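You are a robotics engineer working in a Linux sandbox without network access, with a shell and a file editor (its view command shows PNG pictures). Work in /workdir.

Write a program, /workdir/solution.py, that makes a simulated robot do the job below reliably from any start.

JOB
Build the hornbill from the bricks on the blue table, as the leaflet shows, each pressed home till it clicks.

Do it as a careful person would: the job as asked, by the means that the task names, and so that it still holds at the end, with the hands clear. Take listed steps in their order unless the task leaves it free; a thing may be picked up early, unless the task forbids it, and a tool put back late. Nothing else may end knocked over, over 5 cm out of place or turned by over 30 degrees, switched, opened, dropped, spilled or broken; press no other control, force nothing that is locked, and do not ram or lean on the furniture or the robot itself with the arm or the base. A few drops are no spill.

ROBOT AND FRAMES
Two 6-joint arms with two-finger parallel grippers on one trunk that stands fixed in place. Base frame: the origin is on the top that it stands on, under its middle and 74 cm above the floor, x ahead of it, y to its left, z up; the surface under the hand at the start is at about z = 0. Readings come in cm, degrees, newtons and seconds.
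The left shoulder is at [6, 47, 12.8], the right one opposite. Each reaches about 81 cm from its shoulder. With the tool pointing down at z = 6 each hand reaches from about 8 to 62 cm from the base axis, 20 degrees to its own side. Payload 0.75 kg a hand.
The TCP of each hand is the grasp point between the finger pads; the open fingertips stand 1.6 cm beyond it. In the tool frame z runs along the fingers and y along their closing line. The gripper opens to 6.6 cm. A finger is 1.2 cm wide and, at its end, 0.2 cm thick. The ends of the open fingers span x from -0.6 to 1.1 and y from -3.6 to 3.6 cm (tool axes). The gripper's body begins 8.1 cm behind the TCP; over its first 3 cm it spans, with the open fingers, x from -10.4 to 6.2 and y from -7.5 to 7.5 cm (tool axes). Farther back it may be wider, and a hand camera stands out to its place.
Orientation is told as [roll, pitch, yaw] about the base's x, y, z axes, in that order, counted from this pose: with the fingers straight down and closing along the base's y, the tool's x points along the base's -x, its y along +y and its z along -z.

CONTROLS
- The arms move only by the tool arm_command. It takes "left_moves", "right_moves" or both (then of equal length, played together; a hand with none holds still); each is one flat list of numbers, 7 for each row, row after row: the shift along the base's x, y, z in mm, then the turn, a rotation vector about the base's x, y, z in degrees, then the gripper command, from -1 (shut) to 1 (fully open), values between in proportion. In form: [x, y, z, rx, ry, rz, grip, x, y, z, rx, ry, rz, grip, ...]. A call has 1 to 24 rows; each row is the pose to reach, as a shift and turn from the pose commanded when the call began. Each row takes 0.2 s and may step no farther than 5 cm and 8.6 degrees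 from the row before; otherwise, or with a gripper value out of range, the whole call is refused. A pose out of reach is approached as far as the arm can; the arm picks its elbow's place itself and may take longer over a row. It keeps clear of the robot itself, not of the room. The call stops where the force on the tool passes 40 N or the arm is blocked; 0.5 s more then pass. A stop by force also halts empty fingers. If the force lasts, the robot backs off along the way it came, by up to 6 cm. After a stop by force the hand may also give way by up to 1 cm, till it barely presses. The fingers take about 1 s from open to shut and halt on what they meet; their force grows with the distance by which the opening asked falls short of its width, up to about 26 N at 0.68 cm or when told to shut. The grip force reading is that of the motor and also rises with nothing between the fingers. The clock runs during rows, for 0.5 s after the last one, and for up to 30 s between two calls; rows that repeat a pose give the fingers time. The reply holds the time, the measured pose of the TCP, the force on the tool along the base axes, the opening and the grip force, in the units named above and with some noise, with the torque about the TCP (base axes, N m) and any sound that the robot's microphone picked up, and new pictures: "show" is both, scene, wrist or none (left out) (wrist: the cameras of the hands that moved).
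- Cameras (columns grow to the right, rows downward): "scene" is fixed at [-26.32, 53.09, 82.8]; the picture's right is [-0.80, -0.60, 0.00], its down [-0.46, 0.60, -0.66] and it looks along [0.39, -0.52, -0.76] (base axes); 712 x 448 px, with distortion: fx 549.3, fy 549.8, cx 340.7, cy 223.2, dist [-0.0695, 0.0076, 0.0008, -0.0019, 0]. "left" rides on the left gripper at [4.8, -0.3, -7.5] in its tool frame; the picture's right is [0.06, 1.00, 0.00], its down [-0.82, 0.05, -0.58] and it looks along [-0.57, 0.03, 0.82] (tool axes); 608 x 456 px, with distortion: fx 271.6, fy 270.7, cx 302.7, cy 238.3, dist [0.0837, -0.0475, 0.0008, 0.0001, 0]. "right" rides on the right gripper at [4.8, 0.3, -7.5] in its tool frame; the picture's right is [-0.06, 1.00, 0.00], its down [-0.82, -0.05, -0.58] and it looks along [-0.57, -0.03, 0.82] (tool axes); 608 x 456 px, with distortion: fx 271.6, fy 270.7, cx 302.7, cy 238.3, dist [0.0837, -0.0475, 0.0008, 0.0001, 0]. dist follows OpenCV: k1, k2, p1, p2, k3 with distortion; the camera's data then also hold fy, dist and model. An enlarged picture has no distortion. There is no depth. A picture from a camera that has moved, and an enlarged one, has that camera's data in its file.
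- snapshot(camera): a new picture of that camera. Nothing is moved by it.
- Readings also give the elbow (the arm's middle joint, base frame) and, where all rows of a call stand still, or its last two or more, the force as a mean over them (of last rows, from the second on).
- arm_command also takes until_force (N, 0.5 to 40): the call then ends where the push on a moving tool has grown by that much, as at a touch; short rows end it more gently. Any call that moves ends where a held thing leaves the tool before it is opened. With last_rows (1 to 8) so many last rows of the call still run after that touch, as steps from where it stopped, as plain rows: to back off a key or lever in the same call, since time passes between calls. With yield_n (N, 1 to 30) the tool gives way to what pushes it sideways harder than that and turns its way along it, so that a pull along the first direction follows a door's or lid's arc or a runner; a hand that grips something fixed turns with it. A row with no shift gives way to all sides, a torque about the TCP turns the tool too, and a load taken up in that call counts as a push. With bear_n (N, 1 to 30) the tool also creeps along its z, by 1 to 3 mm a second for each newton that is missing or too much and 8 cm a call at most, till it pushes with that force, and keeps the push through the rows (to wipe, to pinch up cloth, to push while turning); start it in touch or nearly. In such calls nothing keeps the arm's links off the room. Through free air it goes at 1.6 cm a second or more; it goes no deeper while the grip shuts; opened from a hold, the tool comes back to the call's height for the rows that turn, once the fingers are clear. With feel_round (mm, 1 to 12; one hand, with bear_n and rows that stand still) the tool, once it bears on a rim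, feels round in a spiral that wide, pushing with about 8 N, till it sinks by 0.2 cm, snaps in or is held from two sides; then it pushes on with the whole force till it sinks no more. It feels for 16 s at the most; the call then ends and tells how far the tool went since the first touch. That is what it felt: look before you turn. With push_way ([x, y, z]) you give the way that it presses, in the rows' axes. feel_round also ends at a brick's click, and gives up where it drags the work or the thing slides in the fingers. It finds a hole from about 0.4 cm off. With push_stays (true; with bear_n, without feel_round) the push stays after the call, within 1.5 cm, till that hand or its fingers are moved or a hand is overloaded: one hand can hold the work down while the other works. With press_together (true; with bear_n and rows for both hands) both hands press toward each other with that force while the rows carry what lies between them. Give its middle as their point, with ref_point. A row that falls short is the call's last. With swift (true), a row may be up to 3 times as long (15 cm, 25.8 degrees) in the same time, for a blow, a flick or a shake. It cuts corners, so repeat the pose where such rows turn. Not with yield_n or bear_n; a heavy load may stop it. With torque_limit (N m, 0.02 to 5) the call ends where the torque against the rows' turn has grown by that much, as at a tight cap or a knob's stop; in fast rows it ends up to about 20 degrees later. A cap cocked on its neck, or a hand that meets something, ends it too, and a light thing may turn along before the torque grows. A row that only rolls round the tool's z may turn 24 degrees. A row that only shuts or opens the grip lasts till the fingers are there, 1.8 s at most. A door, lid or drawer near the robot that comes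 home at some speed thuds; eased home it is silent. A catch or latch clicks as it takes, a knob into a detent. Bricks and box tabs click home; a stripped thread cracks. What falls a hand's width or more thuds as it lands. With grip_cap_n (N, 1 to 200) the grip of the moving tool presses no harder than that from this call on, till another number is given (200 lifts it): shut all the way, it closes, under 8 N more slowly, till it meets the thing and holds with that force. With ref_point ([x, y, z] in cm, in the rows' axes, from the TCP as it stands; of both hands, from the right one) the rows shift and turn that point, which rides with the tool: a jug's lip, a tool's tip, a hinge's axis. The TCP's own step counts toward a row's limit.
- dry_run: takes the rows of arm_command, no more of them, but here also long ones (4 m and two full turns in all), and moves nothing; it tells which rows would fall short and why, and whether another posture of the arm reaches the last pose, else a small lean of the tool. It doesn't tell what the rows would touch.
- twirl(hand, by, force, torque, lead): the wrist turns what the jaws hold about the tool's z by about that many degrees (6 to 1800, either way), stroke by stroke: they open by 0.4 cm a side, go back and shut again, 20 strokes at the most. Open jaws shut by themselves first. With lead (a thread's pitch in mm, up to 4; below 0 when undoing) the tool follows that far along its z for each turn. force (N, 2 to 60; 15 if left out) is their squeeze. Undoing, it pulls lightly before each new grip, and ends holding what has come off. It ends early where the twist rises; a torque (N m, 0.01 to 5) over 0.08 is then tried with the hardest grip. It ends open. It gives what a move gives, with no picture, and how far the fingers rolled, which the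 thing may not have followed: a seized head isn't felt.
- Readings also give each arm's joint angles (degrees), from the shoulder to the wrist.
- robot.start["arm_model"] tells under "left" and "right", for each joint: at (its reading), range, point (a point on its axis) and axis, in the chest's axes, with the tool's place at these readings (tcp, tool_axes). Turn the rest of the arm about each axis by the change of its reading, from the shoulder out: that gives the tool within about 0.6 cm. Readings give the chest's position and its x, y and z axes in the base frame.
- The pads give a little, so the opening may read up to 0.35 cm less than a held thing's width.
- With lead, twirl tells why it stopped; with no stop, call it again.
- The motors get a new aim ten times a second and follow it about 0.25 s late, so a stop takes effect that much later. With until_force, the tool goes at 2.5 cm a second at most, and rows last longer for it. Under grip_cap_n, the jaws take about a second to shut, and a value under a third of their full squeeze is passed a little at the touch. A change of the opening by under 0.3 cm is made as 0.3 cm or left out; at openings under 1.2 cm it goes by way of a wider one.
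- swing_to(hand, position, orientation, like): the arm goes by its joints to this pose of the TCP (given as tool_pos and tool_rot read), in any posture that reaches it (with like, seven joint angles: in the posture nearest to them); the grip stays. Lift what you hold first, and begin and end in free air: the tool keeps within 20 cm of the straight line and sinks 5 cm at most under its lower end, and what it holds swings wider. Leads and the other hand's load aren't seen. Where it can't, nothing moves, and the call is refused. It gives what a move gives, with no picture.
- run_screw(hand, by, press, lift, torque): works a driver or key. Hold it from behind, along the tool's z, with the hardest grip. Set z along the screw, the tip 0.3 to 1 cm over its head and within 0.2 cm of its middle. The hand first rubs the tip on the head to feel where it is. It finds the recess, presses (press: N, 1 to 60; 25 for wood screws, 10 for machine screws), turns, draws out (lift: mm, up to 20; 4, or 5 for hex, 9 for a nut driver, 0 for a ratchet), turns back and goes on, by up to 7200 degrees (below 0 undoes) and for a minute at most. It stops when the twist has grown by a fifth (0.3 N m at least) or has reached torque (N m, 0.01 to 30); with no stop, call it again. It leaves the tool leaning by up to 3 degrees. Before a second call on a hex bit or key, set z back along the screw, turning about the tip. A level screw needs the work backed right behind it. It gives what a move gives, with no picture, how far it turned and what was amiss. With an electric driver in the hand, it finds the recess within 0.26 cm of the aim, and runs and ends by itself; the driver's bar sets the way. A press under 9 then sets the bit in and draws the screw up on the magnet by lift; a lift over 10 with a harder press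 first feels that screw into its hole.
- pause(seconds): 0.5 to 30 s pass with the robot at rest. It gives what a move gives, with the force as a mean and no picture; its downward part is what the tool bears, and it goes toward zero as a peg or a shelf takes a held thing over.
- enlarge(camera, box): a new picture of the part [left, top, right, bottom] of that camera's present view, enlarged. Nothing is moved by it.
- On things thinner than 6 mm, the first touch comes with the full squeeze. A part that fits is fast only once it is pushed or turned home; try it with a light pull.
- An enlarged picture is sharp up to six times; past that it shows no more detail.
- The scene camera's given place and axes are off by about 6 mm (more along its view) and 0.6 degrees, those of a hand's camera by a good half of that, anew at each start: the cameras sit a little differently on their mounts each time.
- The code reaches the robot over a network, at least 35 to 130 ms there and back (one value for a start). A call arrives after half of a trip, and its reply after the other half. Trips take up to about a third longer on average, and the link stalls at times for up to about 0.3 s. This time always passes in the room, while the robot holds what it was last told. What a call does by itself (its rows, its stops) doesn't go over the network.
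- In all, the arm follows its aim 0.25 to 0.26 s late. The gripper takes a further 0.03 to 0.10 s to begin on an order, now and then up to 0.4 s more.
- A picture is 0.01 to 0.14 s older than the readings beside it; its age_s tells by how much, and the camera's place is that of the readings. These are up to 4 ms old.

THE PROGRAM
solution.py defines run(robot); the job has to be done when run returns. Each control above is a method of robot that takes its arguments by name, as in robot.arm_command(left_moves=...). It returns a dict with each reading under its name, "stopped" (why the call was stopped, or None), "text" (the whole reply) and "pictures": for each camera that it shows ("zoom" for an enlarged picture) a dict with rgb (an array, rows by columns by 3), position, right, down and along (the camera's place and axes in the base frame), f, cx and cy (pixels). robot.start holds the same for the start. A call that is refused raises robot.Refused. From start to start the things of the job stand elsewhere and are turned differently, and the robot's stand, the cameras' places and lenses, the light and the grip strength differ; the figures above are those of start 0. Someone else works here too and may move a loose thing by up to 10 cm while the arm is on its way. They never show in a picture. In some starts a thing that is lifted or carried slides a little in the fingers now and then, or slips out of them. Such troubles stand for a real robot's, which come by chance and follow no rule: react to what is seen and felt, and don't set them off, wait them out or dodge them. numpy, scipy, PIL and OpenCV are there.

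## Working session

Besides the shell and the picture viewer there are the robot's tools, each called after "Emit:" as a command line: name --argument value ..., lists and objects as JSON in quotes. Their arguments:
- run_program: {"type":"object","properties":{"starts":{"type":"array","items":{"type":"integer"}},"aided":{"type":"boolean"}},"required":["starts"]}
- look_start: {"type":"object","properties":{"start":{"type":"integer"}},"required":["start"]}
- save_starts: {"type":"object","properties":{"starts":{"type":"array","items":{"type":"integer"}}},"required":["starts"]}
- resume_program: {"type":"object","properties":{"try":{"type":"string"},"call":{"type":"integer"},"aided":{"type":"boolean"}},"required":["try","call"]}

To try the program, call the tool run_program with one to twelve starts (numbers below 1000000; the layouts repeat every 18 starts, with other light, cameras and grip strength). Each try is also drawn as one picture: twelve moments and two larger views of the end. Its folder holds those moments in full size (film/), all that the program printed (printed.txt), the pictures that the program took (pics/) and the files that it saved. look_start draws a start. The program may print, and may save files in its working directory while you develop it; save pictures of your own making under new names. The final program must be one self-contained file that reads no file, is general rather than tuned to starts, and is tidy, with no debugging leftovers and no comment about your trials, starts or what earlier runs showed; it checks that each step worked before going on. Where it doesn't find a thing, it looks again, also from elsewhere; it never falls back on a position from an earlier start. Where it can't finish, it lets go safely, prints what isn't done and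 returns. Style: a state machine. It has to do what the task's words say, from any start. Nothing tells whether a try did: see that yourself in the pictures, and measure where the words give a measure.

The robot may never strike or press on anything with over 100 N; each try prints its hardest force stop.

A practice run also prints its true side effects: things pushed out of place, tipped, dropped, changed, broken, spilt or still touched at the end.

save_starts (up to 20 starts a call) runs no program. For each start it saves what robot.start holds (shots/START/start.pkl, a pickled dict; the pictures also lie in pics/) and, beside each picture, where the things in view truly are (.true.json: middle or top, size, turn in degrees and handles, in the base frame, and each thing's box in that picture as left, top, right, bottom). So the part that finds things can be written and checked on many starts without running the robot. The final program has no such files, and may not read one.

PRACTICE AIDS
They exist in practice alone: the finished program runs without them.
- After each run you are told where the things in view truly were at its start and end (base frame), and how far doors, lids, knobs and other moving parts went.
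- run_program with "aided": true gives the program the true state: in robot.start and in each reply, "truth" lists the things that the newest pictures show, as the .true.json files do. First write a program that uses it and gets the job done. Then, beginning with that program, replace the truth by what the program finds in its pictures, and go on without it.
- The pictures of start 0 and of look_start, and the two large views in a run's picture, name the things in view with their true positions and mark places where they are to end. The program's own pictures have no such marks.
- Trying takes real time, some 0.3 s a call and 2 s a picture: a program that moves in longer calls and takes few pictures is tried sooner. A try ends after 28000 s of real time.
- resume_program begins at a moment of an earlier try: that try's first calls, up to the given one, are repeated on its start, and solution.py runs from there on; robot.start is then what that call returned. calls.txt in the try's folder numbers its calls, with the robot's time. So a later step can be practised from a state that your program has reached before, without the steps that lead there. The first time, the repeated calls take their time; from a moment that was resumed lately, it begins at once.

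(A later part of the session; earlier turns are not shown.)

```bash
cd /workdir && cat src/f_job.py | sed -n 1,420p
```

```text
# ----------------------------------------------------------------------------
# The job, as a state machine: each state is a method that returns the next one
# ----------------------------------------------------------------------------

COLOURS = ("brown", "white", "black", "yellow", "red")
STATIONS = [(45, 22, 0), (70, 38, 0), (25, 38, 0), (95, 30, 160), (0, 22, 0), (45, 30, 160), (48, 46, 0), (0, 38, 0)]
STUD_TOP = 0.40           # a brick's height over its seat when it stands on the studs
SEATED = 0.13             # the most that it may seem to have when it is home
PUSHES, TAMPS = (10, 15, 20, 25, 29, 32, 35, 38), (30, 35, 38, 50)              # newtons, one after the other
SURE = 0.7                # the support in a picture from which a fit is beyond doubt
TOUCH = 5.5               # newtons; more than the joints' friction shows on the way down
LIGHT_PUSH = 6.0          # keeps a brick down while the fingers open
MOST_STATES, MOST_ROUNDS, MOST_TAMPS = 160, 3, 3          # for each step
MOST_STROKES = 16         # before the brick is put down and taken anew


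def pair_up(blobs, things, limit=6.0):
    """Which blob shows which known thing: the nearest pairs first, each used once."""
    pairs = sorted(((thing.distance_to(blob.point), i, j) for i, blob in enumerate(blobs)
                    for j, thing in enumerate(things) if thing.kind.colour == blob.colour))
    found = {}
    for distance, i, j in pairs:
        if distance < limit and things[j] not in found and blobs[i] not in found.values():
            found[things[j]] = blobs[i]
    return found


def nearest_twin(kind, place, like):
    return min((place @ twin for twin in kind.twins()), key=lambda twin: norm(turn_vector(inverse(like) @ twin)))


def is_over_studs(miss):
    """Whether a brick with this pose over its seat only needs a push; one that has gone in may sit aslant."""
    is_square = abs(yaw_of(miss)) < 2.5 and angle_between(miss[:3, 2], UP) < 8
    return is_square and norm(miss[:2, 3]) < (0.35 if miss[2, 3] < 0.22 else 0.15)


class Builder:
    """The state machine, with what its states share."""

    def __init__(self, robot):
        self.robot = robot
        self.arms = [Arm(robot, side) for side in ("left", "right")]
        self.eyes = {arm: Camera(robot, arm.side, arm) for arm in self.arms}
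        self.scene = Camera(robot, "scene")
        self.table = Table(self.arms)
        self.arm = self.arms[0]            # the arm at work; the other one is parked
        self.brick, self.grip = None, None     # the brick in question, and where to grip it
        self.hold = None                   # that brick's pose in the grip's frame while it is held
        self.miss = None                   # its pose in the frame of its seat
        self.facing = None                 # the grip's pose with that brick on its seat
        self.mirages = []                  # things that a close look didn't bear out
        self.surveyed, self.trouble = False, None
        self.begin_step()

    def begin_step(self):
        """Forget what held for the last brick only."""
        self.states, self.rounds, self.strokes, self.tamps = 0, 0, 0, 0
        self.turns = 0                     # how often one arm has taken the model over from the other
        self.stations = []                 # places still to look from
        self.is_seat_free = True           # after a drop, that has to be looked at
        self.taboo = []                    # spots not to use again
        self.stud_top = STUD_TOP           # as it seems in the pictures of this seat
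        self.table.refused = []
        self.arm.has_clicked = False

    def run(self):
        """Go from state to state till one returns None; a halted move or a lost brick interrupts any of them."""
        state = self.prepare
        while state is not None:
            note("state", state.__name__, self.arm.side, self.table.built)  # dev
            self.states += 1
            try:
                state = state()
            except (Halted, self.robot.Refused) as halt:
                note("HALT", halt)  # dev
                state = self.recover
            if self.hold is not None and self.arm.gap < 1.5:
                state = self.dropped
            if self.states > MOST_STATES:
                state, self.trouble = None, f"the {self.step.kind.name} took too many tries"
        self.leave()

    @property
    def step(self):
        return STEPS[min(self.table.built, len(STEPS) - 1)]

    # -- Moving ---------------------------------------------------------------

    def travel(self, goal, opening=None):
        load = () if self.hold is None else carry(self.hold, self.brick.kind.hull[::3])
        self.arm.go(goal, self.table.way(self.arm, goal, load), opening=opening)

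    @staticmethod
    def station(arm, inward, distance, wrist=0, height=28):
        return arm.pose_of((-np.sign(arm.shoulder[1]) * inward, distance, height, wrist, 0, 0))

    def park(self):
        spot = self.station(self.arm, -40, 21)
        if norm(spot[:3, 3] - self.arm.pose[:3, 3]) > 3:
            self.travel(spot)

    def work_with(self, arm):
        if arm is not self.arm:
            self.park()
            arm.has_clicked, self.arm = self.arm.has_clicked, arm

    def lower(self, grip):
        """Bring the held brick down till the table bears it, let go of it and draw back."""
        arm, brick, camera = self.arm, self.brick, self.eyes[self.arm]
        self.travel(raised(grip, max(2.5, CARRY_HEIGHT - grip[2, 3])))
        self.measure_hold(camera.look(camera.WORK_BOX))
        grip = raised(grip, setting_down(brick.kind, self.hold)[1][2, 3] - grip[2, 3])
        arm.go(raised(grip, 1.2), stride=1.2)
        arm.believe()
        for depth in (0.3, 0.8, 1.3, 1.8) if brick.kind.upright is brick.kind else (-0.1,):
            arm.follow(arm.path([arm.stance(arm.aim), arm.stance(raised(grip, -depth))], 0.4))
            note("  down", arm.pose[2, 3] - arm.aim[2, 3], arm.force)  # dev
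            if arm.pose[2, 3] - arm.aim[2, 3] > 0.3:
                arm.ease()
                break
        self.table.bricks.append(standing(brick.kind, arm.pose @ self.hold))
        opening, self.hold = opening_for(brick.kind, inverse(self.hold)), None
        arm.set_fingers(opening)
        arm.go(raised(backed(arm.pose, 3.5), 1.5), stride=1.2)

    def push_home(self, height, pushes, is_done):
        """Push straight down on a brick that stands so high over its seat, harder and harder till that is done."""
        arm, force = self.arm, 0.0
        home = raised(arm.pose, -height)
        for most in pushes:
            arm.push(home, force, most)
            force, height = most, arm.pose[2, 3] - home[2, 3]
            note("  push", most, arm.force, height, "click" * self.arm.has_clicked)  # dev
            if is_done(force, height):
                break
        arm.push(raised(home, max(height, 0)), force, min(force, LIGHT_PUSH))

    def draw_nearer(self):
        """Slide the model in by the brick that is still held, if the steps to come are hard to reach."""
        model = self.table.model
        tops = np.array([model.place @ step.seat @ pose(FINGERS_DOWN, (step.kind.grip, 0, GRIP_HEIGHT + HOVER))
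                         for step in STEPS[self.table.built:]])
        nearest = max(self.arms, key=lambda arm: arm.spare_reach(tops))
        lack, before = SPARE_REACH + 2.0 - nearest.spare_reach(tops), self.arm.pose
        if lack > 0.7:
            note("  NEARER", lack)  # dev
            shift = min(lack, 3.5) * unit((nearest.shoulder - model.place[:3, 3]) * (1, 1, 0))
            self.arm.go(pose(pos=shift) @ before, stride=0.4)
            model.place = pose(pos=(*step_between(before, self.arm.pose)[:2], 0)) @ model.place

    # -- Looking --------------------------------------------------------------

    def look(self, camera, box=None, for_model=False):
        """A new picture without the held brick and, unless it is wanted, without the model."""
        view = camera.look(box)
        if self.hold is not None and camera.arm is self.arm:
            view.valid &= ~outline_mask(view, [self.brick.kind.hull], camera.mount @ self.hold)
        if not for_model:
            self.mask_model(view)
        return view

    def mask_model(self, view):
        model = self.table.model
        if model and model.kind.steps:
            hulls = [step.hull + 0.5 * unit(step.hull - step.hull.mean(0)) for step in model.kind.steps]
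            view.valid &= ~outline_mask(view, hulls, inverse(view.pose) @ model.place)

    def screens(self, view):
        """The model's bricks, as they stand before a camera."""
        model = self.table.model
        return [(solid, inverse(view.pose) @ model.place @ seat) for solid, seat in model.kind.parts[1:]]

    def examine(self, camera, blob, view=None):
        """The kind and place of what a blob shows, from an enlarged picture; None if it is no part."""
        is_model, model = blob.colour == "green", self.table.model
        if view is None or not blob.whole:
            view = self.look(camera, camera.box_round(blob.point, 11.0 if is_model else 5.5), is_model)
            blobs = [other for other in find_blobs(view, [blob.colour]) if norm(other.point - blob.point) < 4]
            if not blobs:
                return None
            blob = min(blobs, key=lambda other: norm(other.point - blob.point))
        kinds = [MODELS[self.table.built]] if is_model else [kind for kind in BRICKS if kind.colour == blob.colour]
        hunches = [(model.kind, inverse(view.pose) @ model.place)] if is_model and model else ()
        found = identify(view, blob, kinds, hunches)
        if self.surveyed and not is_model:
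            tipped = [tipped for kind in kinds for tipped in kind.tipped()]
            on_plate = model and model.distance_to(blob.point) < 10
            for others, lean in [(tipped, 0), (kinds, 22), (tipped, 22)][:3 if on_plate else 1]:
                other = identify(view, blob, others, lean=lean) if found[0] < 0.74 else found
                found = other if other[0] > max(found[0] + 0.03, 0.66) else found
        score, kind, place = found
        note("seen", camera.name, kind.name, turn_vector(kind.rest), score, (view.pose @ place)[:3, 3], yaw_of(view.pose @ place), angle_between((view.pose @ place)[:3, 2], UP))  # dev
        place = view.pose @ place
        return (kind, place) if score > 0.45 and (camera is self.scene or abs(place[2, 3]) < 3) else None

    def take_stock(self, camera):
        """Add to what is known all that this camera shows."""
        table, view = self.table, self.look(camera, for_model=True)
        for colours in (["green"] * (table.model is None), COLOURS):
            if colours is COLOURS:
                self.mask_model(view)
            blobs = find_blobs(view, colours)
            known = pair_up(blobs, table.bricks).values()
            for blob in blobs:
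                if blob in known or pair_up([blob], self.mirages, 2.0) or (blob.colour == "green" and table.model):
                    continue
                found = self.examine(camera, blob)
                if not found:
                    continue
                kind, place = found
                eye, middle = view.pose[:3, 3], carry(place, kind.middle)
                spot = eye + (middle - eye) * (eye[2] - kind.middle[2]) / (eye[2] - middle[2])
                thing = Thing(kind, flat_pose(*spot[:2], yaw_of(place)), camera if camera is self.scene else None)
                if blob.colour == "green":
                    table.model = thing
                else:
                    table.bricks.append(thing)

    def locate(self, thing):
        """Find a thing with the hand's camera, where it is thought to be or near by, and measure it."""
        camera, is_model = self.eyes[self.arm], thing is self.table.model
        close = camera.box_round(thing.place[:3, 3], thing.kind.radius + 3.5)
        for box in (close, None):
            view = self.look(camera, box, is_model)
            blobs = find_blobs(view, [thing.kind.colour])
            pairs = pair_up(blobs, [thing] if is_model else self.table.bricks)
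            strange = [blob for blob in blobs if blob not in pairs.values()]
            for blob in [pairs[thing], *strange] if thing in pairs else strange:
                found = self.examine(camera, blob, view if box else None)
                if found:
                    self.learn(thing, *found)
                    return True
        view = self.look(camera, close, is_model)                  # its blob may have run into another
        place = self.sight(thing, view, 2.5, least=SURE)
        if place is not None:
            self.learn(thing, thing.kind, place)
        return place is not None

    def learn(self, thing, kind, place):
        """Take over a close look's result; it also tells how far off the arm and the scene camera are."""
        arm, table = self.arm, self.table
        in_grip = inverse(arm.pose) @ nearest_twin(kind, place, thing.place)
        if kind.upright is kind:
            arm.level_by(place)
        place = arm.pose @ in_grip
        shift = step_between(thing.place, place)
        note("learn", kind.name, shift[[0, 1, 5]], "lean", arm.lean_error, arm.rise_error)  # dev
        if thing.seen_by is self.scene and norm(shift[:2]) < 3.5 and abs(shift[5]) < 8:
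            move = pose(pos=(*shift[:2], 0))
            self.scene.first.pose = move @ self.scene.first.pose
            table.leaflet = None if table.leaflet is None else move @ table.leaflet
            for other in table.bricks + [table.model]:
                if other and other.seen_by is self.scene:
                    other.place = move @ other.place
        thing.kind, thing.place, thing.seen_by = kind, place, arm
        if thing is not table.model:
            table.bricks = [other for other in table.bricks if other is thing
                            or other.kind.colour != kind.colour or other.distance_to(place[:3, 3]) > 2.5]

    def sight(self, thing, view, width, screens=(), least=0.5):
        """A thing's place by a close picture, if it is still within width of where it was."""
        support, place = track(view, thing.kind.parts, inverse(view.pose) @ thing.place, width, screens=screens)
        shift = step_between(thing.place, view.pose @ place)
        note("  sight", support, shift)  # dev
        if support < SURE:                 # rows of studs look alike, so the fit may be a row out
            starts = [place @ pose(pos=(x * PITCH, y * PITCH, 0)) for x, y in ((1, 0), (-1, 0), (0, 1), (0, -1))]
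            best, other = max((track(view, thing.kind.parts, start, 0.3, screens=screens) for start in starts),
                              key=lambda result: result[0])
            note("  row", best)  # dev
            if best > max(SURE, support + 0.08):
                return view.pose @ other
        is_near = norm(shift[:2]) < 1.2 * width and norm(shift[3:]) < 10
        return view.pose @ place if is_near and support > least + 0.05 * np.sign(norm(shift[:3]) - 0.3) else None

    def measure_hold(self, view):
        """Find the held brick between the fingers; it may have slid or turned there."""
        mount, parts, screens = self.eyes[self.arm].mount, self.brick.kind.parts, self.screens(view)
        expected, results = edge_count(view, parts, mount @ self.hold, screens), []
        for pitch in (0, -15, 15, -30, 30):
            guess = mount @ pose(turn([0, pitch, 0])) @ self.hold
            support, place = track(view, parts, guess, 0.9, (0.6, 0.6, 0.6, 5, 5, 5), screens)
            support *= min(1, 1.2 * edge_count(view, parts, place, screens) / expected)
            change = step_between(self.hold, inverse(mount) @ place)
            has_stayed = norm(change[:3]) < 0.15 and norm(change[3:]) < 2
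            is_seen = support > (0.38 if has_stayed else 0.5)
            results.append((support - 0.004 * norm(change[3:]), is_seen, inverse(mount) @ place))
            if support > (0.55 if has_stayed else 0.75):
                break
        _, is_seen, hold = max(results, key=lambda result: result[0])
        note("  hold", _, step_between(self.hold, hold), inverse(hold)[:3, 3])  # dev
        if is_seen:
            self.hold = hold
        return is_seen

    def measure_miss(self):
        """See in one picture both the held brick and the model, and so the brick's pose over its seat."""
        camera, model, place = self.eyes[self.arm], self.table.model, None
        view = camera.look(camera.WIDE_BOX if faces_camera(self.hold) else camera.WORK_BOX)
        if self.measure_hold(view):
            place = self.sight(model, view, 0.65, [(self.brick.kind.solid, camera.mount @ self.hold)])
        model.place = model.place if place is None else place
        self.miss = inverse(model.place @ self.step.seat) @ self.arm.pose @ self.hold
        note("  MISS", 10 * self.miss[:3, 3], turn_vector(self.miss), "F", self.arm.force, "lag", 10 * step_between(self.arm.aim, self.arm.pose)[:3])  # dev
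        return place is not None

    def measure_seat(self):
        """See the brick, which has been let go, on the model; and so its pose over its seat."""
        camera, model, step = self.eyes[self.arm], self.table.model, self.step
        view = camera.look(camera.WORK_BOX)
        whole = self.sight(Thing(MODELS[self.table.built + 1], model.place), view, 0.65)
        if whole is None:
            return False
        whole, parts = inverse(view.pose) @ whole, step.kind.parts
        seat, screens = whole @ step.seat, [(solid, whole @ at) for solid, at in model.kind.parts[1:]]
        brick, support = fit_edges(view, parts, seat, (0.1, 0.1, 0.3, 1, 1, 1), (8, 5, 3, 2), screens)
        loose = track(view, parts, seat @ pose(pos=STUD_TOP / 2 * UP), 0.5, (0.4, 0.4, 0.3, 4, 4, 5), screens)
        support, brick = loose if support.mean() < min(SURE, loose[0] - 0.15) else (support.mean(), brick)
        screens = [(step.kind.solid, brick)]
        rest, _ = fit_edges(view, model.kind.parts, whole, (0.2, 0.2, 0.2, 1, 1, 1), (6, 3, 2), screens)
        if support > 0.55:
            model.place, self.miss = view.pose @ whole, inverse(rest @ step.seat) @ brick
        note("  HOME", support, 10 * self.miss[:3, 3], turn_vector(self.miss), self.arm.has_clicked)  # dev
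        return support > 0.55

    def search_seat(self):
        """The brick, if it has fallen onto the model near its seat."""
        camera, model, step = self.eyes[self.arm], self.table.model, self.step
        view, results = camera.look(camera.box_round(carry(model.place @ step.seat, step.kind.middle), 6.0)), []
        screens, seat = self.screens(view), inverse(view.pose) @ model.place @ step.seat
        for tilt, yaw in product(((0, 0), (0, -14), (0, 14), (-22, 0), (22, 0)), (0, -20, 20)):
            guess = seat @ pose(turn([*tilt, yaw]), STUD_TOP * UP)
            support, place = track(view, step.kind.parts, guess, 1.8, (1, 1, 0.5, 8, 8, 12), screens)
            free, whole = (edge_count(view, step.kind.parts, place, each) for each in (screens, ()))
            is_loose = not self.table.is_built_in(step.kind, view.pose @ place)
            results.append((is_loose * support * min(1, 1.2 * free / whole), view.pose @ place))
        score, place = max(results, key=lambda result: result[0])
        note("  ON SEAT", score, 10 * (inverse(model.place @ step.seat) @ place)[:3, 3], turn_vector(inverse(model.place @ step.seat) @ place))  # dev
        return Thing(step.kind, place, self.arm) if score > SURE else None

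    def find_leaflet(self, camera):
        view = camera.look()
        if camera is self.scene:           # the first picture fills in what the dark arms hide now
            first, now = (cv2.GaussianBlur(each.rgb.mean(2), (0, 0), 1.5) for each in (camera.first, view))
            view.rgb = np.where((first > 1.6 * now)[..., None], camera.first.rgb, view.rgb)
        score, place = find_leaflet(view)
        note("leaflet", score, place[:2, 3], yaw_of(place))  # dev
        if score > 2.4:
            self.table.leaflet = place

    # -- Deciding -------------------------------------------------------------

    def is_all_found(self):
        """Whether the model and all bricks are known; after the first survey, those of the next one's colour."""
        colours = [brick.kind.colour for brick in self.table.bricks]
        needed = [step.kind.colour for step in STEPS[self.table.built:]]
        return self.table.model and all(colours.count(colour) >= needed.count(colour)
                                        for colour in (needed[:1] if self.surveyed else needed))

    def plan_round(self):
        """Lay out one more round of places to look from, unlike the last; False if there have been enough."""
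        if self.rounds == MOST_ROUNDS:
            return False
        arms, shift = sorted(self.arms, key=lambda arm: arm is not self.arm), self.rounds
        self.stations = [(arm, self.station(arm, inward + 11 * shift, distance + 3 * shift, wrist - 50 * shift, 24))
                         for half in (STATIONS[:3], STATIONS[3:]) for arm in arms for inward, distance, wrist in half]
        self.rounds, self.mirages = self.rounds + 1, [] if self.rounds else self.mirages
        return True

    def candidates(self):
        """The bricks for the next step or, failing that, those that a close look may show to be."""
        kind, bricks = self.step.kind, self.table.bricks
        return [brick for brick in bricks if brick.kind.upright is kind] or \
               [brick for brick in bricks if brick.kind.colour == kind.colour and brick.seen_by not in self.arms]

    def seating_hold(self, kind, hold):
        """The hold with which a brick can go straight onto its seat; None if it is better put down first."""
        if kind is not self.step.kind:
            return None
        strain, twin = self.table.seating(self.arm, self.step, hold)
        return twin if strain < self.table.easiest_seating(self.step)[0] + DETOUR + 0.5 else None

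    def worth_taking(self, wanted):
        """Groups of bricks, the most urgent first: the wanted ones, and others that have to be moved."""
        table, middle = self.table, self.table.model.place[:, 3]

        def least_cost(brick, built):
            return min([cost for cost, _, _ in table.pickings(brick, built=built)] + [99])

        others = [brick for brick in table.bricks if brick not in wanted]
        on_model = [brick for brick in wanted if brick.distance_to(middle) < 7]
        walled_in_soon = [brick for brick in others if brick.distance_to(middle) < 17
                          and least_cost(brick, table.built + 1) > max(3, least_cost(brick, table.built) + 2)]
        in_the_way = [brick for brick in others if min(brick.distance_to(other.place[:, 3]) for other in wanted) < 7]
        return on_model, walled_in_soon, wanted, in_the_way

    def change_cost(self, brick, arm):
        """What speaks against this arm for this brick; it grows, so that the arms don't take turns for ever."""
        looks = 2 ** brick.visits * (arm is not brick.seen_by)
        looks += (2 ** self.turns - 1) * (arm is not self.table.model.seen_by)
        return 0.3 * (arm is not self.arm) + 0.5 * looks

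    def pick_among(self, bricks):
        """Settle on the easiest of these bricks, the arm and the grip for it; False if none can be taken."""
        options = []
        for brick in bricks:
            pickings = self.table.pickings(brick, self.step if brick.kind is self.step.kind else None)
            options += [(cost + self.change_cost(brick, arm), brick, arm, grip) for cost, arm, grip in pickings]
        for _, brick, arm, grip in sorted(options, key=lambda option: option[0])[:60]:
            self.work_with(arm)
            here, there = arm.stance(arm.pose), arm.stance(grip)
            aloft = [np.r_[end[0], 30, 16, end[3:]] for end in (here, there)]
            if arm.can_take(arm.path([here, *aloft, arm.stance(backed(grip, LOOK_BACK)), there], 15, 60)):
                note("plan", brick.kind.name, arm.side, _, there, "INWAY" * (brick.kind.upright is not self.step.kind), "TIPPED" * (brick.kind.upright is not brick.kind))  # dev
                self.brick, self.grip = brick, grip
                return True
        return False
```

```bash
cd /workdir && cat src/f_job.py | sed -n 420,800p
```

```text
    # -- The states -----------------------------------------------------------

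    def prepare(self):
        """Draw both arms back, set up their cameras and find the leaflet."""
        for arm in self.arms:
            bearing, distance, height, wrist = arm.stance(arm.pose)[:4]
            arm.go(self.station(arm, -40, 21), [np.array([bearing, min(distance, 38), max(height, 24), wrist, 0, 0]),
                                                np.array([bearing, 24, 28, 0, 0, 0])], opening=FULL_GAP)
        for arm in self.arms:
            self.arm = arm
            for inward in (0, 30):
                if self.eyes[arm].calibrate():
                    break
                arm.go(self.station(arm, inward, 24))
            self.park()
        self.find_leaflet(self.scene)
        return self.survey

    def survey(self):
        """Look for what is missing: with the scene camera, then with the hands from place to place."""
        self.park()
        self.take_stock(self.scene)
        while not self.is_all_found() and (self.stations or self.plan_round()):
            arm, spot = self.stations.pop(0)
            if self.table.strain(arm, [spot], FULL_GAP, self.table.obstacles()) < 1:
                self.work_with(arm)
                self.travel(spot, FULL_GAP)
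                for camera in (self.scene, self.eyes[arm]):
                    if self.table.leaflet is None:
                        self.find_leaflet(camera)
                    self.take_stock(camera)
            self.surveyed |= not self.stations
        self.surveyed = True
        if self.table.model and self.candidates():
            return self.choose
        self.trouble = f"the {self.step.kind.name if self.table.model else 'base plate'} wasn't found"
        return None

    def choose(self):
        """Decide which brick to take next, with which arm, and how."""
        table = self.table
        if table.built == len(STEPS):
            return None
        if self.hold is not None:
            return self.deliver
        wanted = self.candidates()
        if not wanted or not table.model:
            table.bricks = [brick for brick in table.bricks if brick.kind.colour != self.step.kind.colour]
            return self.survey
        if any(self.pick_among(bricks) for bricks in self.worth_taking(wanted)):
            hold = self.seating_hold(self.brick.kind, inverse(self.grip) @ self.brick.place)
            if hold is not None and table.model.seen_by is not self.arm:
                self.facing = table.model.place @ self.step.seat @ inverse(hold)
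                return self.view_model
            return self.grasp if self.brick.seen_by is self.arm else self.approach
        doubtful = [brick for brick in wanted if brick.seen_by not in self.arms]
        if doubtful:
            self.brick = doubtful[0]
            return self.view_brick
        if table.refused:
            table.refused = []
            return self.survey
        self.trouble = f"the {self.step.kind.name} can't be reached"
        return None

    def view_brick(self):
        """Take a close look at a brick for which there is no grip: it may lie otherwise than it seemed from afar."""
        table, brick, obstacles = self.table, self.brick, self.table.obstacles()
        spots = [pose(hand_turn(yaw), brick.place[:3, 3]) @ pose(pos=(ahead, 0, -15))
                 for yaw, ahead in product(range(0, 360, 30), (3, 9))]
        options = [(table.strain(arm, [spot], FULL_GAP, obstacles) + 0.1 * brick.distance_to(arm.shoulder), arm, spot)
                   for arm, spot in product(self.arms, spots)]
        cost, arm, spot = min(options, key=lambda option: option[0])
        if cost < np.inf:
            self.work_with(arm)
            self.travel(spot, FULL_GAP)
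            if self.locate(brick):
                return self.choose
        table.bricks.remove(brick)
        self.mirages.append(brick)
        return self.survey

    def view_model(self):
        """Look at the whole model from above, with the hand turned as it will be at the seat."""
        arm, table, model = self.arm, self.table, self.table.model
        across, spots = turn([0, 0, arm.bearing(self.facing)])[:, 1], []
        for lean, swivel, ahead, height in product((0, 10, 20), (0, -12, 12), (3, 1.5, 4.5), (16, 14, 12)):
            axes = turn(-lean * across) @ turn(swivel * UP) @ self.facing[:3, :3]
            spot = pose(axes, model.place[:3, 3]) @ pose(pos=(ahead, 0, -height))
            cost = 0.12 * lean + 0.1 * abs(swivel) + 0.3 * abs(ahead - 3) + 0.3 * (16 - height)
            spots.append((cost + table.strain(arm, [spot], FULL_GAP, table.obstacles()), spot))
        cost, spot = min(spots, key=lambda option: option[0])
        if cost == np.inf:
            table.refused.append((arm, self.facing))
            return self.choose
        self.travel(spot, FULL_GAP)
        self.turns += model.seen_by in self.arms
        if self.locate(model):
            return self.choose if self.is_seat_free else self.view_seat
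        table.model = None
        return self.survey

    def view_seat(self):
        """See whether a brick lies loose on the seat; one that has slipped over the studs only needs a push."""
        table, brick = self.table, self.search_seat()
        self.is_seat_free = True
        if brick is None:
            return self.look_round
        table.bricks = [other for other in table.bricks if other.distance_to(brick.place[:, 3]) > 2.5]
        seat = table.model.place @ self.step.seat
        self.miss = inverse(seat) @ nearest_twin(brick.kind, brick.place, seat)
        if not self.tamps and is_over_studs(self.miss) and self.miss[2, 3] < 0.3:
            return self.tamp
        table.bricks.append(brick)
        return self.choose

    def approach(self):
        """Go over the brick and see where exactly it is."""
        brick = self.brick
        brick.visits += 1
        self.travel(backed(self.grip, LOOK_BACK), opening_for(brick.kind, inverse(brick.place) @ self.grip))
        if self.locate(brick):
            return self.choose
        self.table.bricks.remove(brick)
        if any(mirage.distance_to(brick.place[:, 3]) < 3 for mirage in self.taboo):
            self.mirages.append(brick)
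        self.taboo.append(brick)
        return self.survey

    def grasp(self):
        """Go down round the brick by sight, shut the fingers and lift it."""
        arm, brick, camera, model = self.arm, self.brick, self.eyes[self.arm], self.table.model
        on_brick = inverse(brick.place) @ self.grip
        is_screened = brick.distance_to(model.place[:, 3]) < 10        # the model may hide it at the last
        self.travel(backed(self.grip, AIM_BACK), opening_for(brick.kind, on_brick))
        for attempt in range(5):
            view = camera.look(camera.WORK_BOX)
            place = self.sight(brick, view, 1.5, self.screens(view))
            if place is None and attempt and is_screened:
                break
            if place is None or (model.seen_by is arm and self.table.is_built_in(brick.kind, place)):
                brick.seen_by = None
                self.table.refused.append((arm, self.grip))
                arm.go(backed(arm.pose, 3))
                return self.choose
            self.learn(brick, brick.kind, place)
            goal = brick.place @ on_brick
            off = carry(inverse(goal), arm.pose[:3, 3])
            note("  off", off)  # dev
            if attempt == 4 or np.abs(off * (1, 0.5, 1)).max() < 0.16 + 0.03 * attempt:
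                break
            if attempt == 0:
                arm.go(goal, [arm.stance(backed(goal, max(-off[2], 0)))] * int(norm(off[:2]) > 0.4), stride=0.7)
            else:
                arm.believe(0.7)
                arm.stroke(goal)
        arm.set_fingers(0)
        hold = squared(brick.kind, inverse(arm.pose) @ brick.place)
        note("  gap", arm.gap)  # dev
        if abs(np.ptp(carry(hold, brick.kind.hull)[:, 1]) - 0.2 - arm.gap) > 0.5:
            arm.set_fingers(opening_for(brick.kind, on_brick))
            arm.go(backed(arm.pose, 4))
            brick.seen_by = None
            return self.choose
        self.hold, arm.stops = hold, 0
        self.table.bricks.remove(brick)
        self.miss = inverse(model.place @ self.step.seat) @ brick.place
        if model.seen_by is arm and brick.kind is self.step.kind and norm(self.miss[:3, 3]) < 0.6:
            return self.back_off
        arm.rise(max(2.5, CARRY_HEIGHT - arm.pose[2, 3]), stride=1.5)
        self.measure_hold(camera.look(camera.WORK_BOX))
        return self.deliver

    def deliver(self):
        """Decide whether the held brick goes onto its seat, or first back onto the table."""
        hold = self.seating_hold(self.brick.kind, self.hold)
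        if hold is None or self.table.model.seen_by is not self.arm:
            return self.put_down
        self.hold, self.strokes = hold, 0
        return self.fit_on

    def put_down(self):
        """Put the held brick down, upright, where it can be taken well."""
        self.taboo.append(self.brick)
        grip = self.table.resting_grip(self.arm, self.brick.kind, self.hold, self.taboo)
        if grip is None:
            self.trouble = f"there is no room to put the {self.brick.kind.name} down"
            return None
        self.taboo.append(Thing(self.brick.kind, grip))
        self.lower(grip)
        return self.choose

    def fit_on(self):
        """Bring the brick over its seat and set it onto the studs, stroke by stroke, by sight."""
        arm, model, step = self.arm, self.table.model, self.step

        def grip_for(gap, height):
            return model.place @ step.seat @ pose(pos=(gap * step.beside, 0, height)) @ inverse(self.hold)

        if norm(arm.pose[:3, 3] - grip_for(0, 0)[:3, 3]) > 1.5:
            self.travel(grip_for(0.8, HOVER))
        landed, clear = False, 0.6
        while True:
            before = model.place
            seen = self.measure_miss()
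            aside, height = norm(self.miss[:2, 3]), self.miss[2, 3]
            touches = height < STUD_TOP + (0.25 if arm.force[2] > TOUCH else 0.06)
            if height < self.stud_top - 0.035 and (aside < 0.15 or arm.has_clicked):
                return self.press
            if not seen or not list(holds_for(step, self.hold)):
                return self.back_off
            if landed and touches and aside < 0.05:
                return self.press
            if self.strokes == MOST_STROKES:
                return self.back_off
            if self.strokes == 0 and height > 2:
                self.learn(model, model.kind, model.place)
            along = model.place[:3, :3] @ step.seat[:3, 0] * step.beside      # away from its neighbour, if it has one
            if self.strokes and height > 1.45 and arm.force[2] > 10:       # on its neighbour, or the seat is taken
                clear += 0.3
                if clear > 1.0 + 0.6 * step.beside:
                    self.is_seat_free = False
                    return self.back_off
            elif landed and touches:
                moved = (model.place - before)[:3, 3] * (1, 1, 0)
                dragged = (moved - (moved @ along) * along) * (norm(moved) < 0.3)
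                arm.believe((0.6 if aside < 0.3 else 1.0) * np.array([1, 1, 0, 1, 1, 1]), np.r_[dragged, 0, 0, 0])
            else:
                arm.believe(np.array([1, 1, not touches, 1, 1, 1]))
            landed, self.strokes = height < 1.45, self.strokes + 1
            if landed:
                arm.stroke(grip_for(-0.06, STUD_TOP + 0.1), clear * along, 0.3)
            else:
                arm.stroke(grip_for(clear, STUD_TOP + 0.5), clear * along)

    def back_off(self):
        """Lift the brick from its seat to take it anew; but if the model doesn't stay behind, it is over the studs."""
        has_landed = self.miss[2, 3] < 0.8
        self.arm.rise(max(0.5, HOVER - self.miss[2, 3]), stride=1.2)
        if has_landed and not self.measure_miss():
            return self.release
        self.table.model.seen_by = None
        return self.put_down

    def press(self):
        """Press the held brick down over the studs, unless it turns out to stand on them."""
        def is_done(force, height):
            on_studs = force >= 15 and height > STUD_TOP - (0.1 if force >= 25 else 0.04)
            return height < SEATED or on_studs or norm(self.arm.force) > 35

        self.push_home(self.miss[2, 3], PUSHES, is_done)
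        self.measure_miss()
        if self.arm.has_clicked or self.miss[2, 3] < STUD_TOP - 0.11:
            return self.release
        self.stud_top = min(self.stud_top, self.miss[2, 3])
        return self.fit_on

    def release(self):
        """Let go and draw back; if the model has come up with the brick, first set it down."""
        arm = self.arm
        if self.miss[2, 3] < SEATED:
            self.draw_nearer()
        lifted = (arm.pose @ self.hold)[2, 3] - self.step.seat[2, 3]
        if lifted > 0.6:
            arm.rise(SEATED - lifted, stride=0.6)
        self.hold, self.tamps = None, 0
        arm.set_fingers(5.0)
        arm.rise(3.2, stride=1.0)
        return self.inspect

    def inspect(self):
        """Check by ear and eye that the brick sits home."""
        table, seen = self.table, self.measure_seat()
        if not seen:
            self.arm.rise(3)
            seen = self.measure_seat()
        if seen and self.miss[2, 3] > 2 * SEATED:
            self.arm.has_clicked = False   # if anything clicked, it was a brick below
        clicked, is_low = self.arm.has_clicked, self.miss[2, 3] < SEATED
        if not clicked and not (seen and is_over_studs(self.miss)):
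            return self.dropped
        if seen and self.tamps < (1 if clicked and is_low else MOST_TAMPS):
            return self.tamp
        if not clicked and not is_low:
            return self.dropped
        table.built += 1
        table.model.kind, table.model.seen_by = MODELS[table.built], self.arm if seen else None
        self.begin_step()
        return self.choose

    def tamp(self):
        """Press the brick home with the tips of the shut fingers."""
        arm, step, self.tamps = self.arm, self.step, self.tamps + 1
        top = carry(self.table.model.place @ step.seat, (step.kind.grip, 0, BRICK_H + STUD_H + max(self.miss[2, 3], 0)))
        goal = pose(turn_onto(arm.pose[:3, 2], -UP) @ arm.pose[:3, :3], top)
        arm.go(raised(goal, 2.5))
        arm.set_fingers(0)
        arm.go(raised(goal, 1.0), stride=0.5)
        arm.believe()
        arm.stroke(goal, depth=0.6)
        try:
            self.push_home(np.clip(self.miss[2, 3], 0, 0.3), TAMPS, lambda *_: arm.has_clicked)
        except Halted:
            arm.ease()
        arm.go(raised(goal, 1.7), stride=1.0)
        arm.set_fingers(5.0)
        return self.inspect

    def dropped(self):
        """The brick has left the fingers: get clear of it and look for it."""
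        arm, model, self.hold = self.arm, self.table.model, None
        arm.rise(max(2.0, 15 - arm.pose[2, 3]))
        arm.set_fingers(FULL_GAP)
        if model.distance_to(arm.pose[:, 3]) > 9:
            return self.look_round
        self.facing, self.is_seat_free, model.seen_by = arm.pose, False, None
        return self.view_model

    def look_round(self):
        """Look for a lost brick from where the hand is, then from elsewhere."""
        if not self.is_all_found():
            self.take_stock(self.eyes[self.arm])
        return self.choose if self.is_all_found() else self.survey

    def recover(self):
        """After a move that ended early, get clear and decide anew."""
        arm = self.arm
        arm.set_fingers(arm.opening)
        if self.hold is not None and arm.has_clicked:
            return self.release
        if self.hold is not None and arm.stops >= 2:       # what it is caught on isn't forced again
            self.let_go()
            self.table.model.seen_by = None
            return self.dropped
        if self.hold is not None:
            return self.choose
        arm.rise(3)
        if self.brick:
            self.brick.seen_by = None
        return self.choose if self.surveyed else self.prepare

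    # -- The end --------------------------------------------------------------

    def unload(self):
        if self.hold is not None and not self.arm.has_clicked:
            grip = self.table.resting_grip(self.arm, self.brick.kind, self.hold, [])
            self.lower(self.grip if grip is None else grip)

    def let_go(self):
        if self.hold is not None:
            opening, self.hold = opening_for(self.brick.kind, inverse(self.hold)), None
            self.arm.set_fingers(opening)
            self.arm.rise(3.2, stride=1.0)

    def leave(self):
        """Put down what is held, take the hands away and tell how it stands."""
        for action in (self.unload, self.let_go, self.park):
            try:
                action()
            except (Halted, self.robot.Refused) as halt:
                print("On the way out:", halt)
        if self.table.built == len(STEPS):
            print("The hornbill is built.")
        else:
            missing = ", ".join(step.kind.name for step in STEPS[self.table.built:])
            print(f"Not done: {self.trouble}. Still to go on: {missing}.")


def run(robot):
    Builder(robot).run()
```

```bash
cd /workdir && cat src/c_arm.py; awk '$1>=305 && $1<=336' runs/054_start229/log.txt | cut -c1-220; sed -n 315,336p runs/054_start229/calls.txt | cut -c1-300
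```

```text
# ----------------------------------------------------------------------------
# The arms. All poses are those of the grip: the point between the fingertips.
# ----------------------------------------------------------------------------

TIPS = pose(pos=(0.3, 0, 1.6))                               # the grip in the tool's frame
FULL_GAP = 6.6
JOINTS = [0, 1, 3, 4, 5, 6]
DEAD_BAND = np.array([0.4, 0.7, 0.5, 0.4, 0.5, 0.85])        # degrees that a joint trails its command
GIVE = np.array([0, 0.23, 0.24, 0, 0, 0])                    # degrees that it yields per N m
UPPER_AND_FOREARM, WRIST_TO_TIPS, WRIST_LIMIT = 60.2, 21.6, 168.0


class Halted(Exception):
    """A move ended early: the arm met something, or the brick left the fingers."""


def nudged(a, step):
    """The pose shifted and turned by a step of six numbers in the base's axes."""
    return pose(turn(step[3:]) @ a[:3, :3], a[:3, 3] + step[:3])


def step_between(a, b):
    return np.r_[b[:3, 3] - a[:3, 3], turn_vector(b[:3, :3] @ a[:3, :3].T)]


def raised(a, height):
    return pose(pos=(0, 0, height)) @ a


class Arm:
    """One arm with its gripper. It commands each joint ahead by that joint's dead band."""

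    def __init__(self, robot, side):
        self.robot, self.side = robot, side
        model = robot.start["arm_model"][side]
        chest = pose(Rotation.from_matrix(np.transpose(robot.start["chest axes"])).as_matrix(),
                     robot.start["chest position"])
        self.zero = np.array(model["at"])[JOINTS]
        self.pivots = carry(chest, model["point"])[JOINTS]
        self.axes = unit(np.array(model["axis"])[JOINTS]) @ chest[:3, :3].T
        axes = Rotation.from_matrix(np.transpose(model["tool_axes"])).as_matrix()
        self.home = chest @ pose(axes, model["tcp"]) @ TIPS
        self.shoulder = self.pivots[1]
        self.lean_error, self.rise_error, self.errors_seen = np.zeros(3), 0.0, []
        self.has_clicked = False           # whether this step's brick has clicked and not popped loose since
        self.stops = 0                     # moves that were stopped since it last took a brick
        self.read(robot.start)
        self.aim = self.pose               # where the command brings the grip if nothing is in the way
        self.lead = np.zeros(6)            # how far the command is ahead of the aim, joint by joint
        self.opening = FULL_GAP

    def read(self, reply):
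        """Take over a reply's readings."""
        side = self.side
        rot = Rotation.from_euler("xyz", reply[side + "_tool_rot"], degrees=True).as_matrix()
        self.pose = self.corrected(pose(rot @ FINGERS_DOWN, reply[side + "_tool_pos"]) @ TIPS)
        self.joints = np.array(reply[side + "_joint angles"])[JOINTS]
        self.gap = reply[side + "_finger_gap"]
        self.force = np.array(reply[side + "_wrist_force"])
        sounds = str(reply.get("heard"))
        if "click" in sounds or "pop" in sounds:
            self.has_clicked = sounds.rfind("click") > sounds.rfind("pop")

    def bearing(self, grip):
        return np.degrees(np.arctan2(*(grip[:2, 3] - self.shoulder[:2])[::-1]))

    def corrected(self, grip, way=1):
        """A pose as the motors read it, put right by what the camera has shown (way -1: back)."""
        return nudged(grip, way * np.r_[0, 0, self.rise_error, turn([0, 0, self.bearing(grip)]) @ self.lean_error])

    def level_by(self, place):
        """Correct the readings so that a thing seen at this place stands level on the table, if it may."""
        tilt = turn_onto(place[:3, 2], UP)
        height = (self.pose[:3, 3] + tilt @ (place[:3, 3] - self.pose[:3, 3]))[2]
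        lean = turn([0, 0, -self.bearing(self.pose)]) @ turn_vector(tilt)
        errors = np.r_[self.lean_error + lean, self.rise_error - height]
        odd = errors - np.median(self.errors_seen or [errors], 0)
        if norm(odd[:3]) > 3 or abs(odd[3]) > 0.8:
            return
        self.errors_seen.append(errors)
        self.lean_error, self.rise_error = errors[:3], errors[3]
        step = np.r_[0, 0, -height, turn_vector(tilt)]
        self.pose, self.aim = nudged(self.pose, step), nudged(self.aim, step)

    def forward(self, joints):
        """The grip's pose at these joint angles, and its step for a degree of each joint."""
        chain, pivots, axes = np.eye(4), [], []
        for axis, pivot, rot in zip(self.axes, self.pivots, turn(self.axes * (joints - self.zero)[:, None])):
            pivots.append(carry(chain, pivot))
            axes.append(chain[:3, :3] @ axis)
            chain = chain @ pose(rot, pivot - rot @ pivot)
        grip = chain @ self.home
        return grip, np.r_[np.radians(np.cross(axes, grip[:3, 3] - pivots)).T, np.transpose(axes)]

    def solve(self, goal, joints):
        for _ in range(4):
            grip, rates = self.forward(joints)
            change = np.linalg.solve(rates.T @ rates + 1e-5 * np.eye(6), rates.T @ step_between(grip, goal))
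            joints = joints + np.clip(change, -15, 15)
        return joints, rates

    def stance(self, grip):
        """A pose as bearing and distance from the shoulder, height, wrist angle and two tilts."""
        bearing, tilt = self.bearing(grip), turn_onto(-UP, grip[:3, 2])
        wrist = wrap(yaw_of(tilt.T @ grip[:3, :3] @ FINGERS_DOWN) - bearing)
        return np.r_[bearing, norm(grip[:2, 3] - self.shoulder[:2]), grip[2, 3], wrist, turn_vector(tilt)[:2]]

    def pose_of(self, stance):
        bearing, distance, height, wrist, *tilt = stance
        x, y = self.shoulder[:2] + distance * turn([0, 0, bearing])[:2, 0]
        return pose(turn([*tilt, 0]) @ turn([0, 0, bearing + wrist]) @ FINGERS_DOWN, (x, y, height))

    def spare_reach(self, grips):
        """By how much the arm could reach beyond the farthest of these poses."""
        x, y, z = (grips[:, :3, 3] - WRIST_TO_TIPS * grips[:, :3, 2] - self.shoulder).T
        outward = np.hypot(x, y) - WRIST_TO_TIPS * np.radians(self.lean_error[1])
        return UPPER_AND_FOREARM - np.hypot(outward, z - self.rise_error).max()

    def within_reach(self, stance, spare):
        """The stance, drawn in as far as it takes to have so much reach to spare."""
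        return stance - np.eye(6)[1] * 1.3 * max(0, spare - self.spare_reach(self.pose_of(stance)[None]))

    def can_take(self, grips):
        """Whether the robot's own check lets the arm go to these poses, one after the other."""
        start, rows = self.corrected(self.aim, -1) @ inverse(TIPS), []
        yaw = self.stance(self.aim)[[0, 3]].sum()
        for grip in grips:
            step = step_between(start, self.corrected(grip, -1) @ inverse(TIPS))
            wanted = self.stance(grip)[[0, 3]].sum() - yaw
            ways = [step[3:] + laps * 360 * unit(step[3:]) for laps in (0, -1)]
            rows += [*10 * step[:3], *min(ways, key=lambda way: norm(way - wanted * UP)), 1.0]
        try:
            return "short" not in self.robot.dry_run(**{self.side + "_moves": rows})["text"]
        except self.robot.Refused:
            return False

    def path(self, stances, stride=3.0, twist=6.5):
        """Poses along these stances, a row apart."""
        poses = []
        for a, b in zip(stances, stances[1:]):
            change = b - a
            length = norm([np.radians(change[0]) * max(a[1], b[1]), *change[1:3]])
            angle = abs(change[0] + change[3]) + norm(change[4:])
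            count = int(np.ceil(max(length / stride, angle / twist, 1e-3)))
            poses += [self.pose_of(a + change * k / count) for k in range(1, count + 1)]
        return poses

    def believe(self, share=1.0, drift=np.zeros(6)):
        """Take this share of the last miss, less a drift after it, as lasting: the next move makes up for it."""
        self.aim = nudged(self.aim, (step_between(self.aim, self.pose) - drift) * share)

    def follow(self, poses, opening=None, pushes=None):
        """Go through these poses, a row each, pushing down by so many newtons."""
        self.opening = self.opening if opening is None else opening
        start = self.corrected(self.aim, -1)
        joints, rates = self.solve(start, self.joints)
        rows = [(nudged(start, rates @ self.lead), self.aim)]
        for aim, push in zip(poses, pushes or [None] * len(poses)):
            goal, before = self.corrected(aim, -1), joints
            joints, rates = self.solve(goal, joints)
            if push is None:
                self.lead = np.clip(self.lead + 8 * (joints - before), -DEAD_BAND, DEAD_BAND)
            else:
                self.lead = -GIVE * np.degrees(rates[2]) * push / 100
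            last = rows[-1][0]
            step = step_between(last, nudged(goal, rates @ self.lead))
            count = int(max(norm(step[:3]) / 4.6, norm(step[3:]) / 8.3)) + 1
            rows += [(nudged(last, step * k / count), aim) for k in range(1, count + 1)]
        while len(rows) > 1:
            tools = [command @ inverse(TIPS) for command, _ in rows[:22]]
            moves = [[*step_between(tools[0], tool) * [10, 10, 10, 1, 1, 1], 2 * self.opening / FULL_GAP - 1]
                     for tool in tools[1:]]
            reply = self.robot.arm_command(**{self.side + "_moves": np.ravel(moves).tolist()})
            self.read(reply)
            rows = rows[len(moves):]
            self.aim = rows[0][1]
            miss = step_between(self.aim, self.pose)
            if reply["stopped"] or norm(miss[:3]) > 3.0 or norm(miss[3:]) > 10:
                self.aim, self.lead = self.pose, np.zeros(6)
                self.stops += bool(reply["stopped"])
                raise Halted(reply["stopped"] or "the arm fell short")

    def go(self, goal, via=(), stride=3.0, opening=None):
        self.believe()
        self.follow(self.path([self.stance(self.pose), *via, self.stance(goal)], stride), opening)

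    def rise(self, height, stride=3.0):
        self.go(self.pose_of(self.within_reach(self.stance(raised(self.pose, height)), 0.5)), stride=stride)

    def set_fingers(self, opening):
        self.follow([self.aim] * 2, opening)

    def push(self, goal, before, force):
        """Change the downward push toward the goal; slowly, since a jerk makes bricks pop loose."""
        pushes = np.linspace(before, force, int(abs(force - before) / 2) + 2)[1:]
        self.follow([goal] * len(pushes), pushes=list(pushes))

    def ease(self):
        """Stop pushing: command the grip to where it is."""
        self.follow([self.pose] * 2, pushes=[0, 0])

    def stroke(self, goal, away=np.zeros(3), depth=0.0):
        """Back off, come down onto the goal with every joint on the move, and go on down by depth.

        Joints that all arrive from a known side stop much more exactly than after a small correction.
        """
        rates = self.solve(self.corrected(goal, -1), self.joints)[1]
        down = np.linalg.solve(rates, np.r_[-1.2 * UP, 0, 0, 0])
        change = down + np.linalg.solve(rates, np.r_[-away, 0, 0, 0])
        way = np.sign(np.where(np.abs(change) > 0.15, change, down))
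        way[0] = np.sign(change[0]) if abs(change[0]) > 0.15 else 1
        way[3] = np.sign(rates[:3, 0] @ rates[:3, 3]) * way[0]
        way[5] = 1
        back = -rates @ (way * np.maximum(np.abs(change), (0.4, 0.35, 0.35, 0.4, 0.35, 0.8)))
        start = nudged(goal, back)
        poses = [raised(self.aim, 0.6)] if self.aim[2, 3] < goal[2, 3] + 0.6 else []
        poses += self.path([self.stance((poses or [self.aim])[0]), self.stance(start)], 1.2) + [start]
        poses += [nudged(goal, back * share) for share in (0.78, 0.58, 0.4, 0.25, 0.13, 0.05, 0)]
        poses += [raised(goal, -depth * share) for share in (0.33, 0.67, 1) if depth]
        self.follow(poses)
 305   gap 3.06
 307   hold 0.93 [0.03 -0.00 -0.01 -0.26 -0.39 0.03] [0.00 0.00 0.57]
 307 state deliver right 5
 307 state fit_on right 5
 311   hold 0.89 [0.00 -0.00 0.00 0.04 0.15 -0.02] [0.00 0.00 0.57]
 311   sight 0.83 [-0.22 0.21 0.01 0.37 0.37 0.05]
 311   MISS [3.36 -1.24 40.31] [2.90 -1.17 -0.32] F [0.80 0.80 2.60] lag [3.24 2.84 0.56]
 311 learn green base plate [0.04 -0.06 0.00] lean [-0.06 0.95 0.00] -0.10
 313   hold 0.87 [-0.01 -0.00 0.01 0.01 -0.07 -0.03] [-0.00 0.01 0.58]
 313   sight 0.84 [-0.03 0.01 -0.02 -0.17 -0.03 0.01]
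 313   MISS [4.92 3.63 8.85] [0.73 0.53 -0.73] F [-1.10 -1.00 1.50] lag [0.62 -3.33 -0.32]
 315   hold 0.84 [-0.01 -0.00 0.01 -0.00 -0.12 0.07] [-0.01 0.01 0.59]
 315   sight 0.89 [0.17 -0.00 -0.03 0.06 0.18 -0.10]
 315   MISS [0.40 -0.03 3.04] [-0.32 -0.12 -0.11] F [-1.50 -0.60 4.70] lag [0.94 -0.04 0.93]
 315 state press right 5
 316   push 10 [3.00 4.80 10.00] 0.16 
 317   push 15 [0.60 1.90 10.00] 0.03 
 319   hold 0.78 [-0.09 -0.04 -0.02 0.92 -2.19 0.30] [-0.08 0.04 0.58]
 319   sight 0.84 [-0.06 0.04 0.04 0.01 -0.07 0.15]
 319   MISS [1.52 -0.40 0.24] [-1.42 -2.89 -0.38] F [0.30 1.30 5.60] lag [-0.84 0.27 0.09]
 319 state release right 5
 321 state inspect right 5
 322   sight 0.79 [0.08 -0.80 0.01 0.13 -0.16 -0.20]
 324   sight 0.81 [0.04 -0.80 -0.08 0.24 -0.02 -0.21]
 324 state dropped right 5
 326 state view_model right 5
 329 seen right green base plate [0.00 0.00 0.00] 0.68 [30.68 -6.68 -0.06] -1.86 0.21
 329 learn green base plate [0.04 -0.97 -0.27] lean [0.09 0.80 0.00] -0.04
 329 state view_seat right 5
 330   ON SEAT 0.79 [1.12 1.05 -0.80] [-0.43 -0.14 0.14]
 330 state tamp right 5
 335    >> ['heard: click']
 335   push 30 [-3.10 -2.10 29.90] -0.03 click
315 470.4 s enlarge
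316 472.7 s arm_command
317 473.9 s arm_command
318 475.5 s arm_command
319 475.6 s enlarge
320 478.0 s arm_command
321 479.4 s arm_command
322 479.4 s enlarge
323 480.8 s arm_command
324 480.9 s enlarge
325 482.5 s arm_command
326 483.7 s arm_command
327 483.9 s dry_run
328 484.9 s arm_command
329 484.9 s enlarge
330 491.0 s enlarge
331 493.8 s arm_command
332 495.6 s arm_command
333 497.0 s arm_command
334 500.0 s arm_command
335 503.8 s arm_command
336 507.0 s arm_command
```

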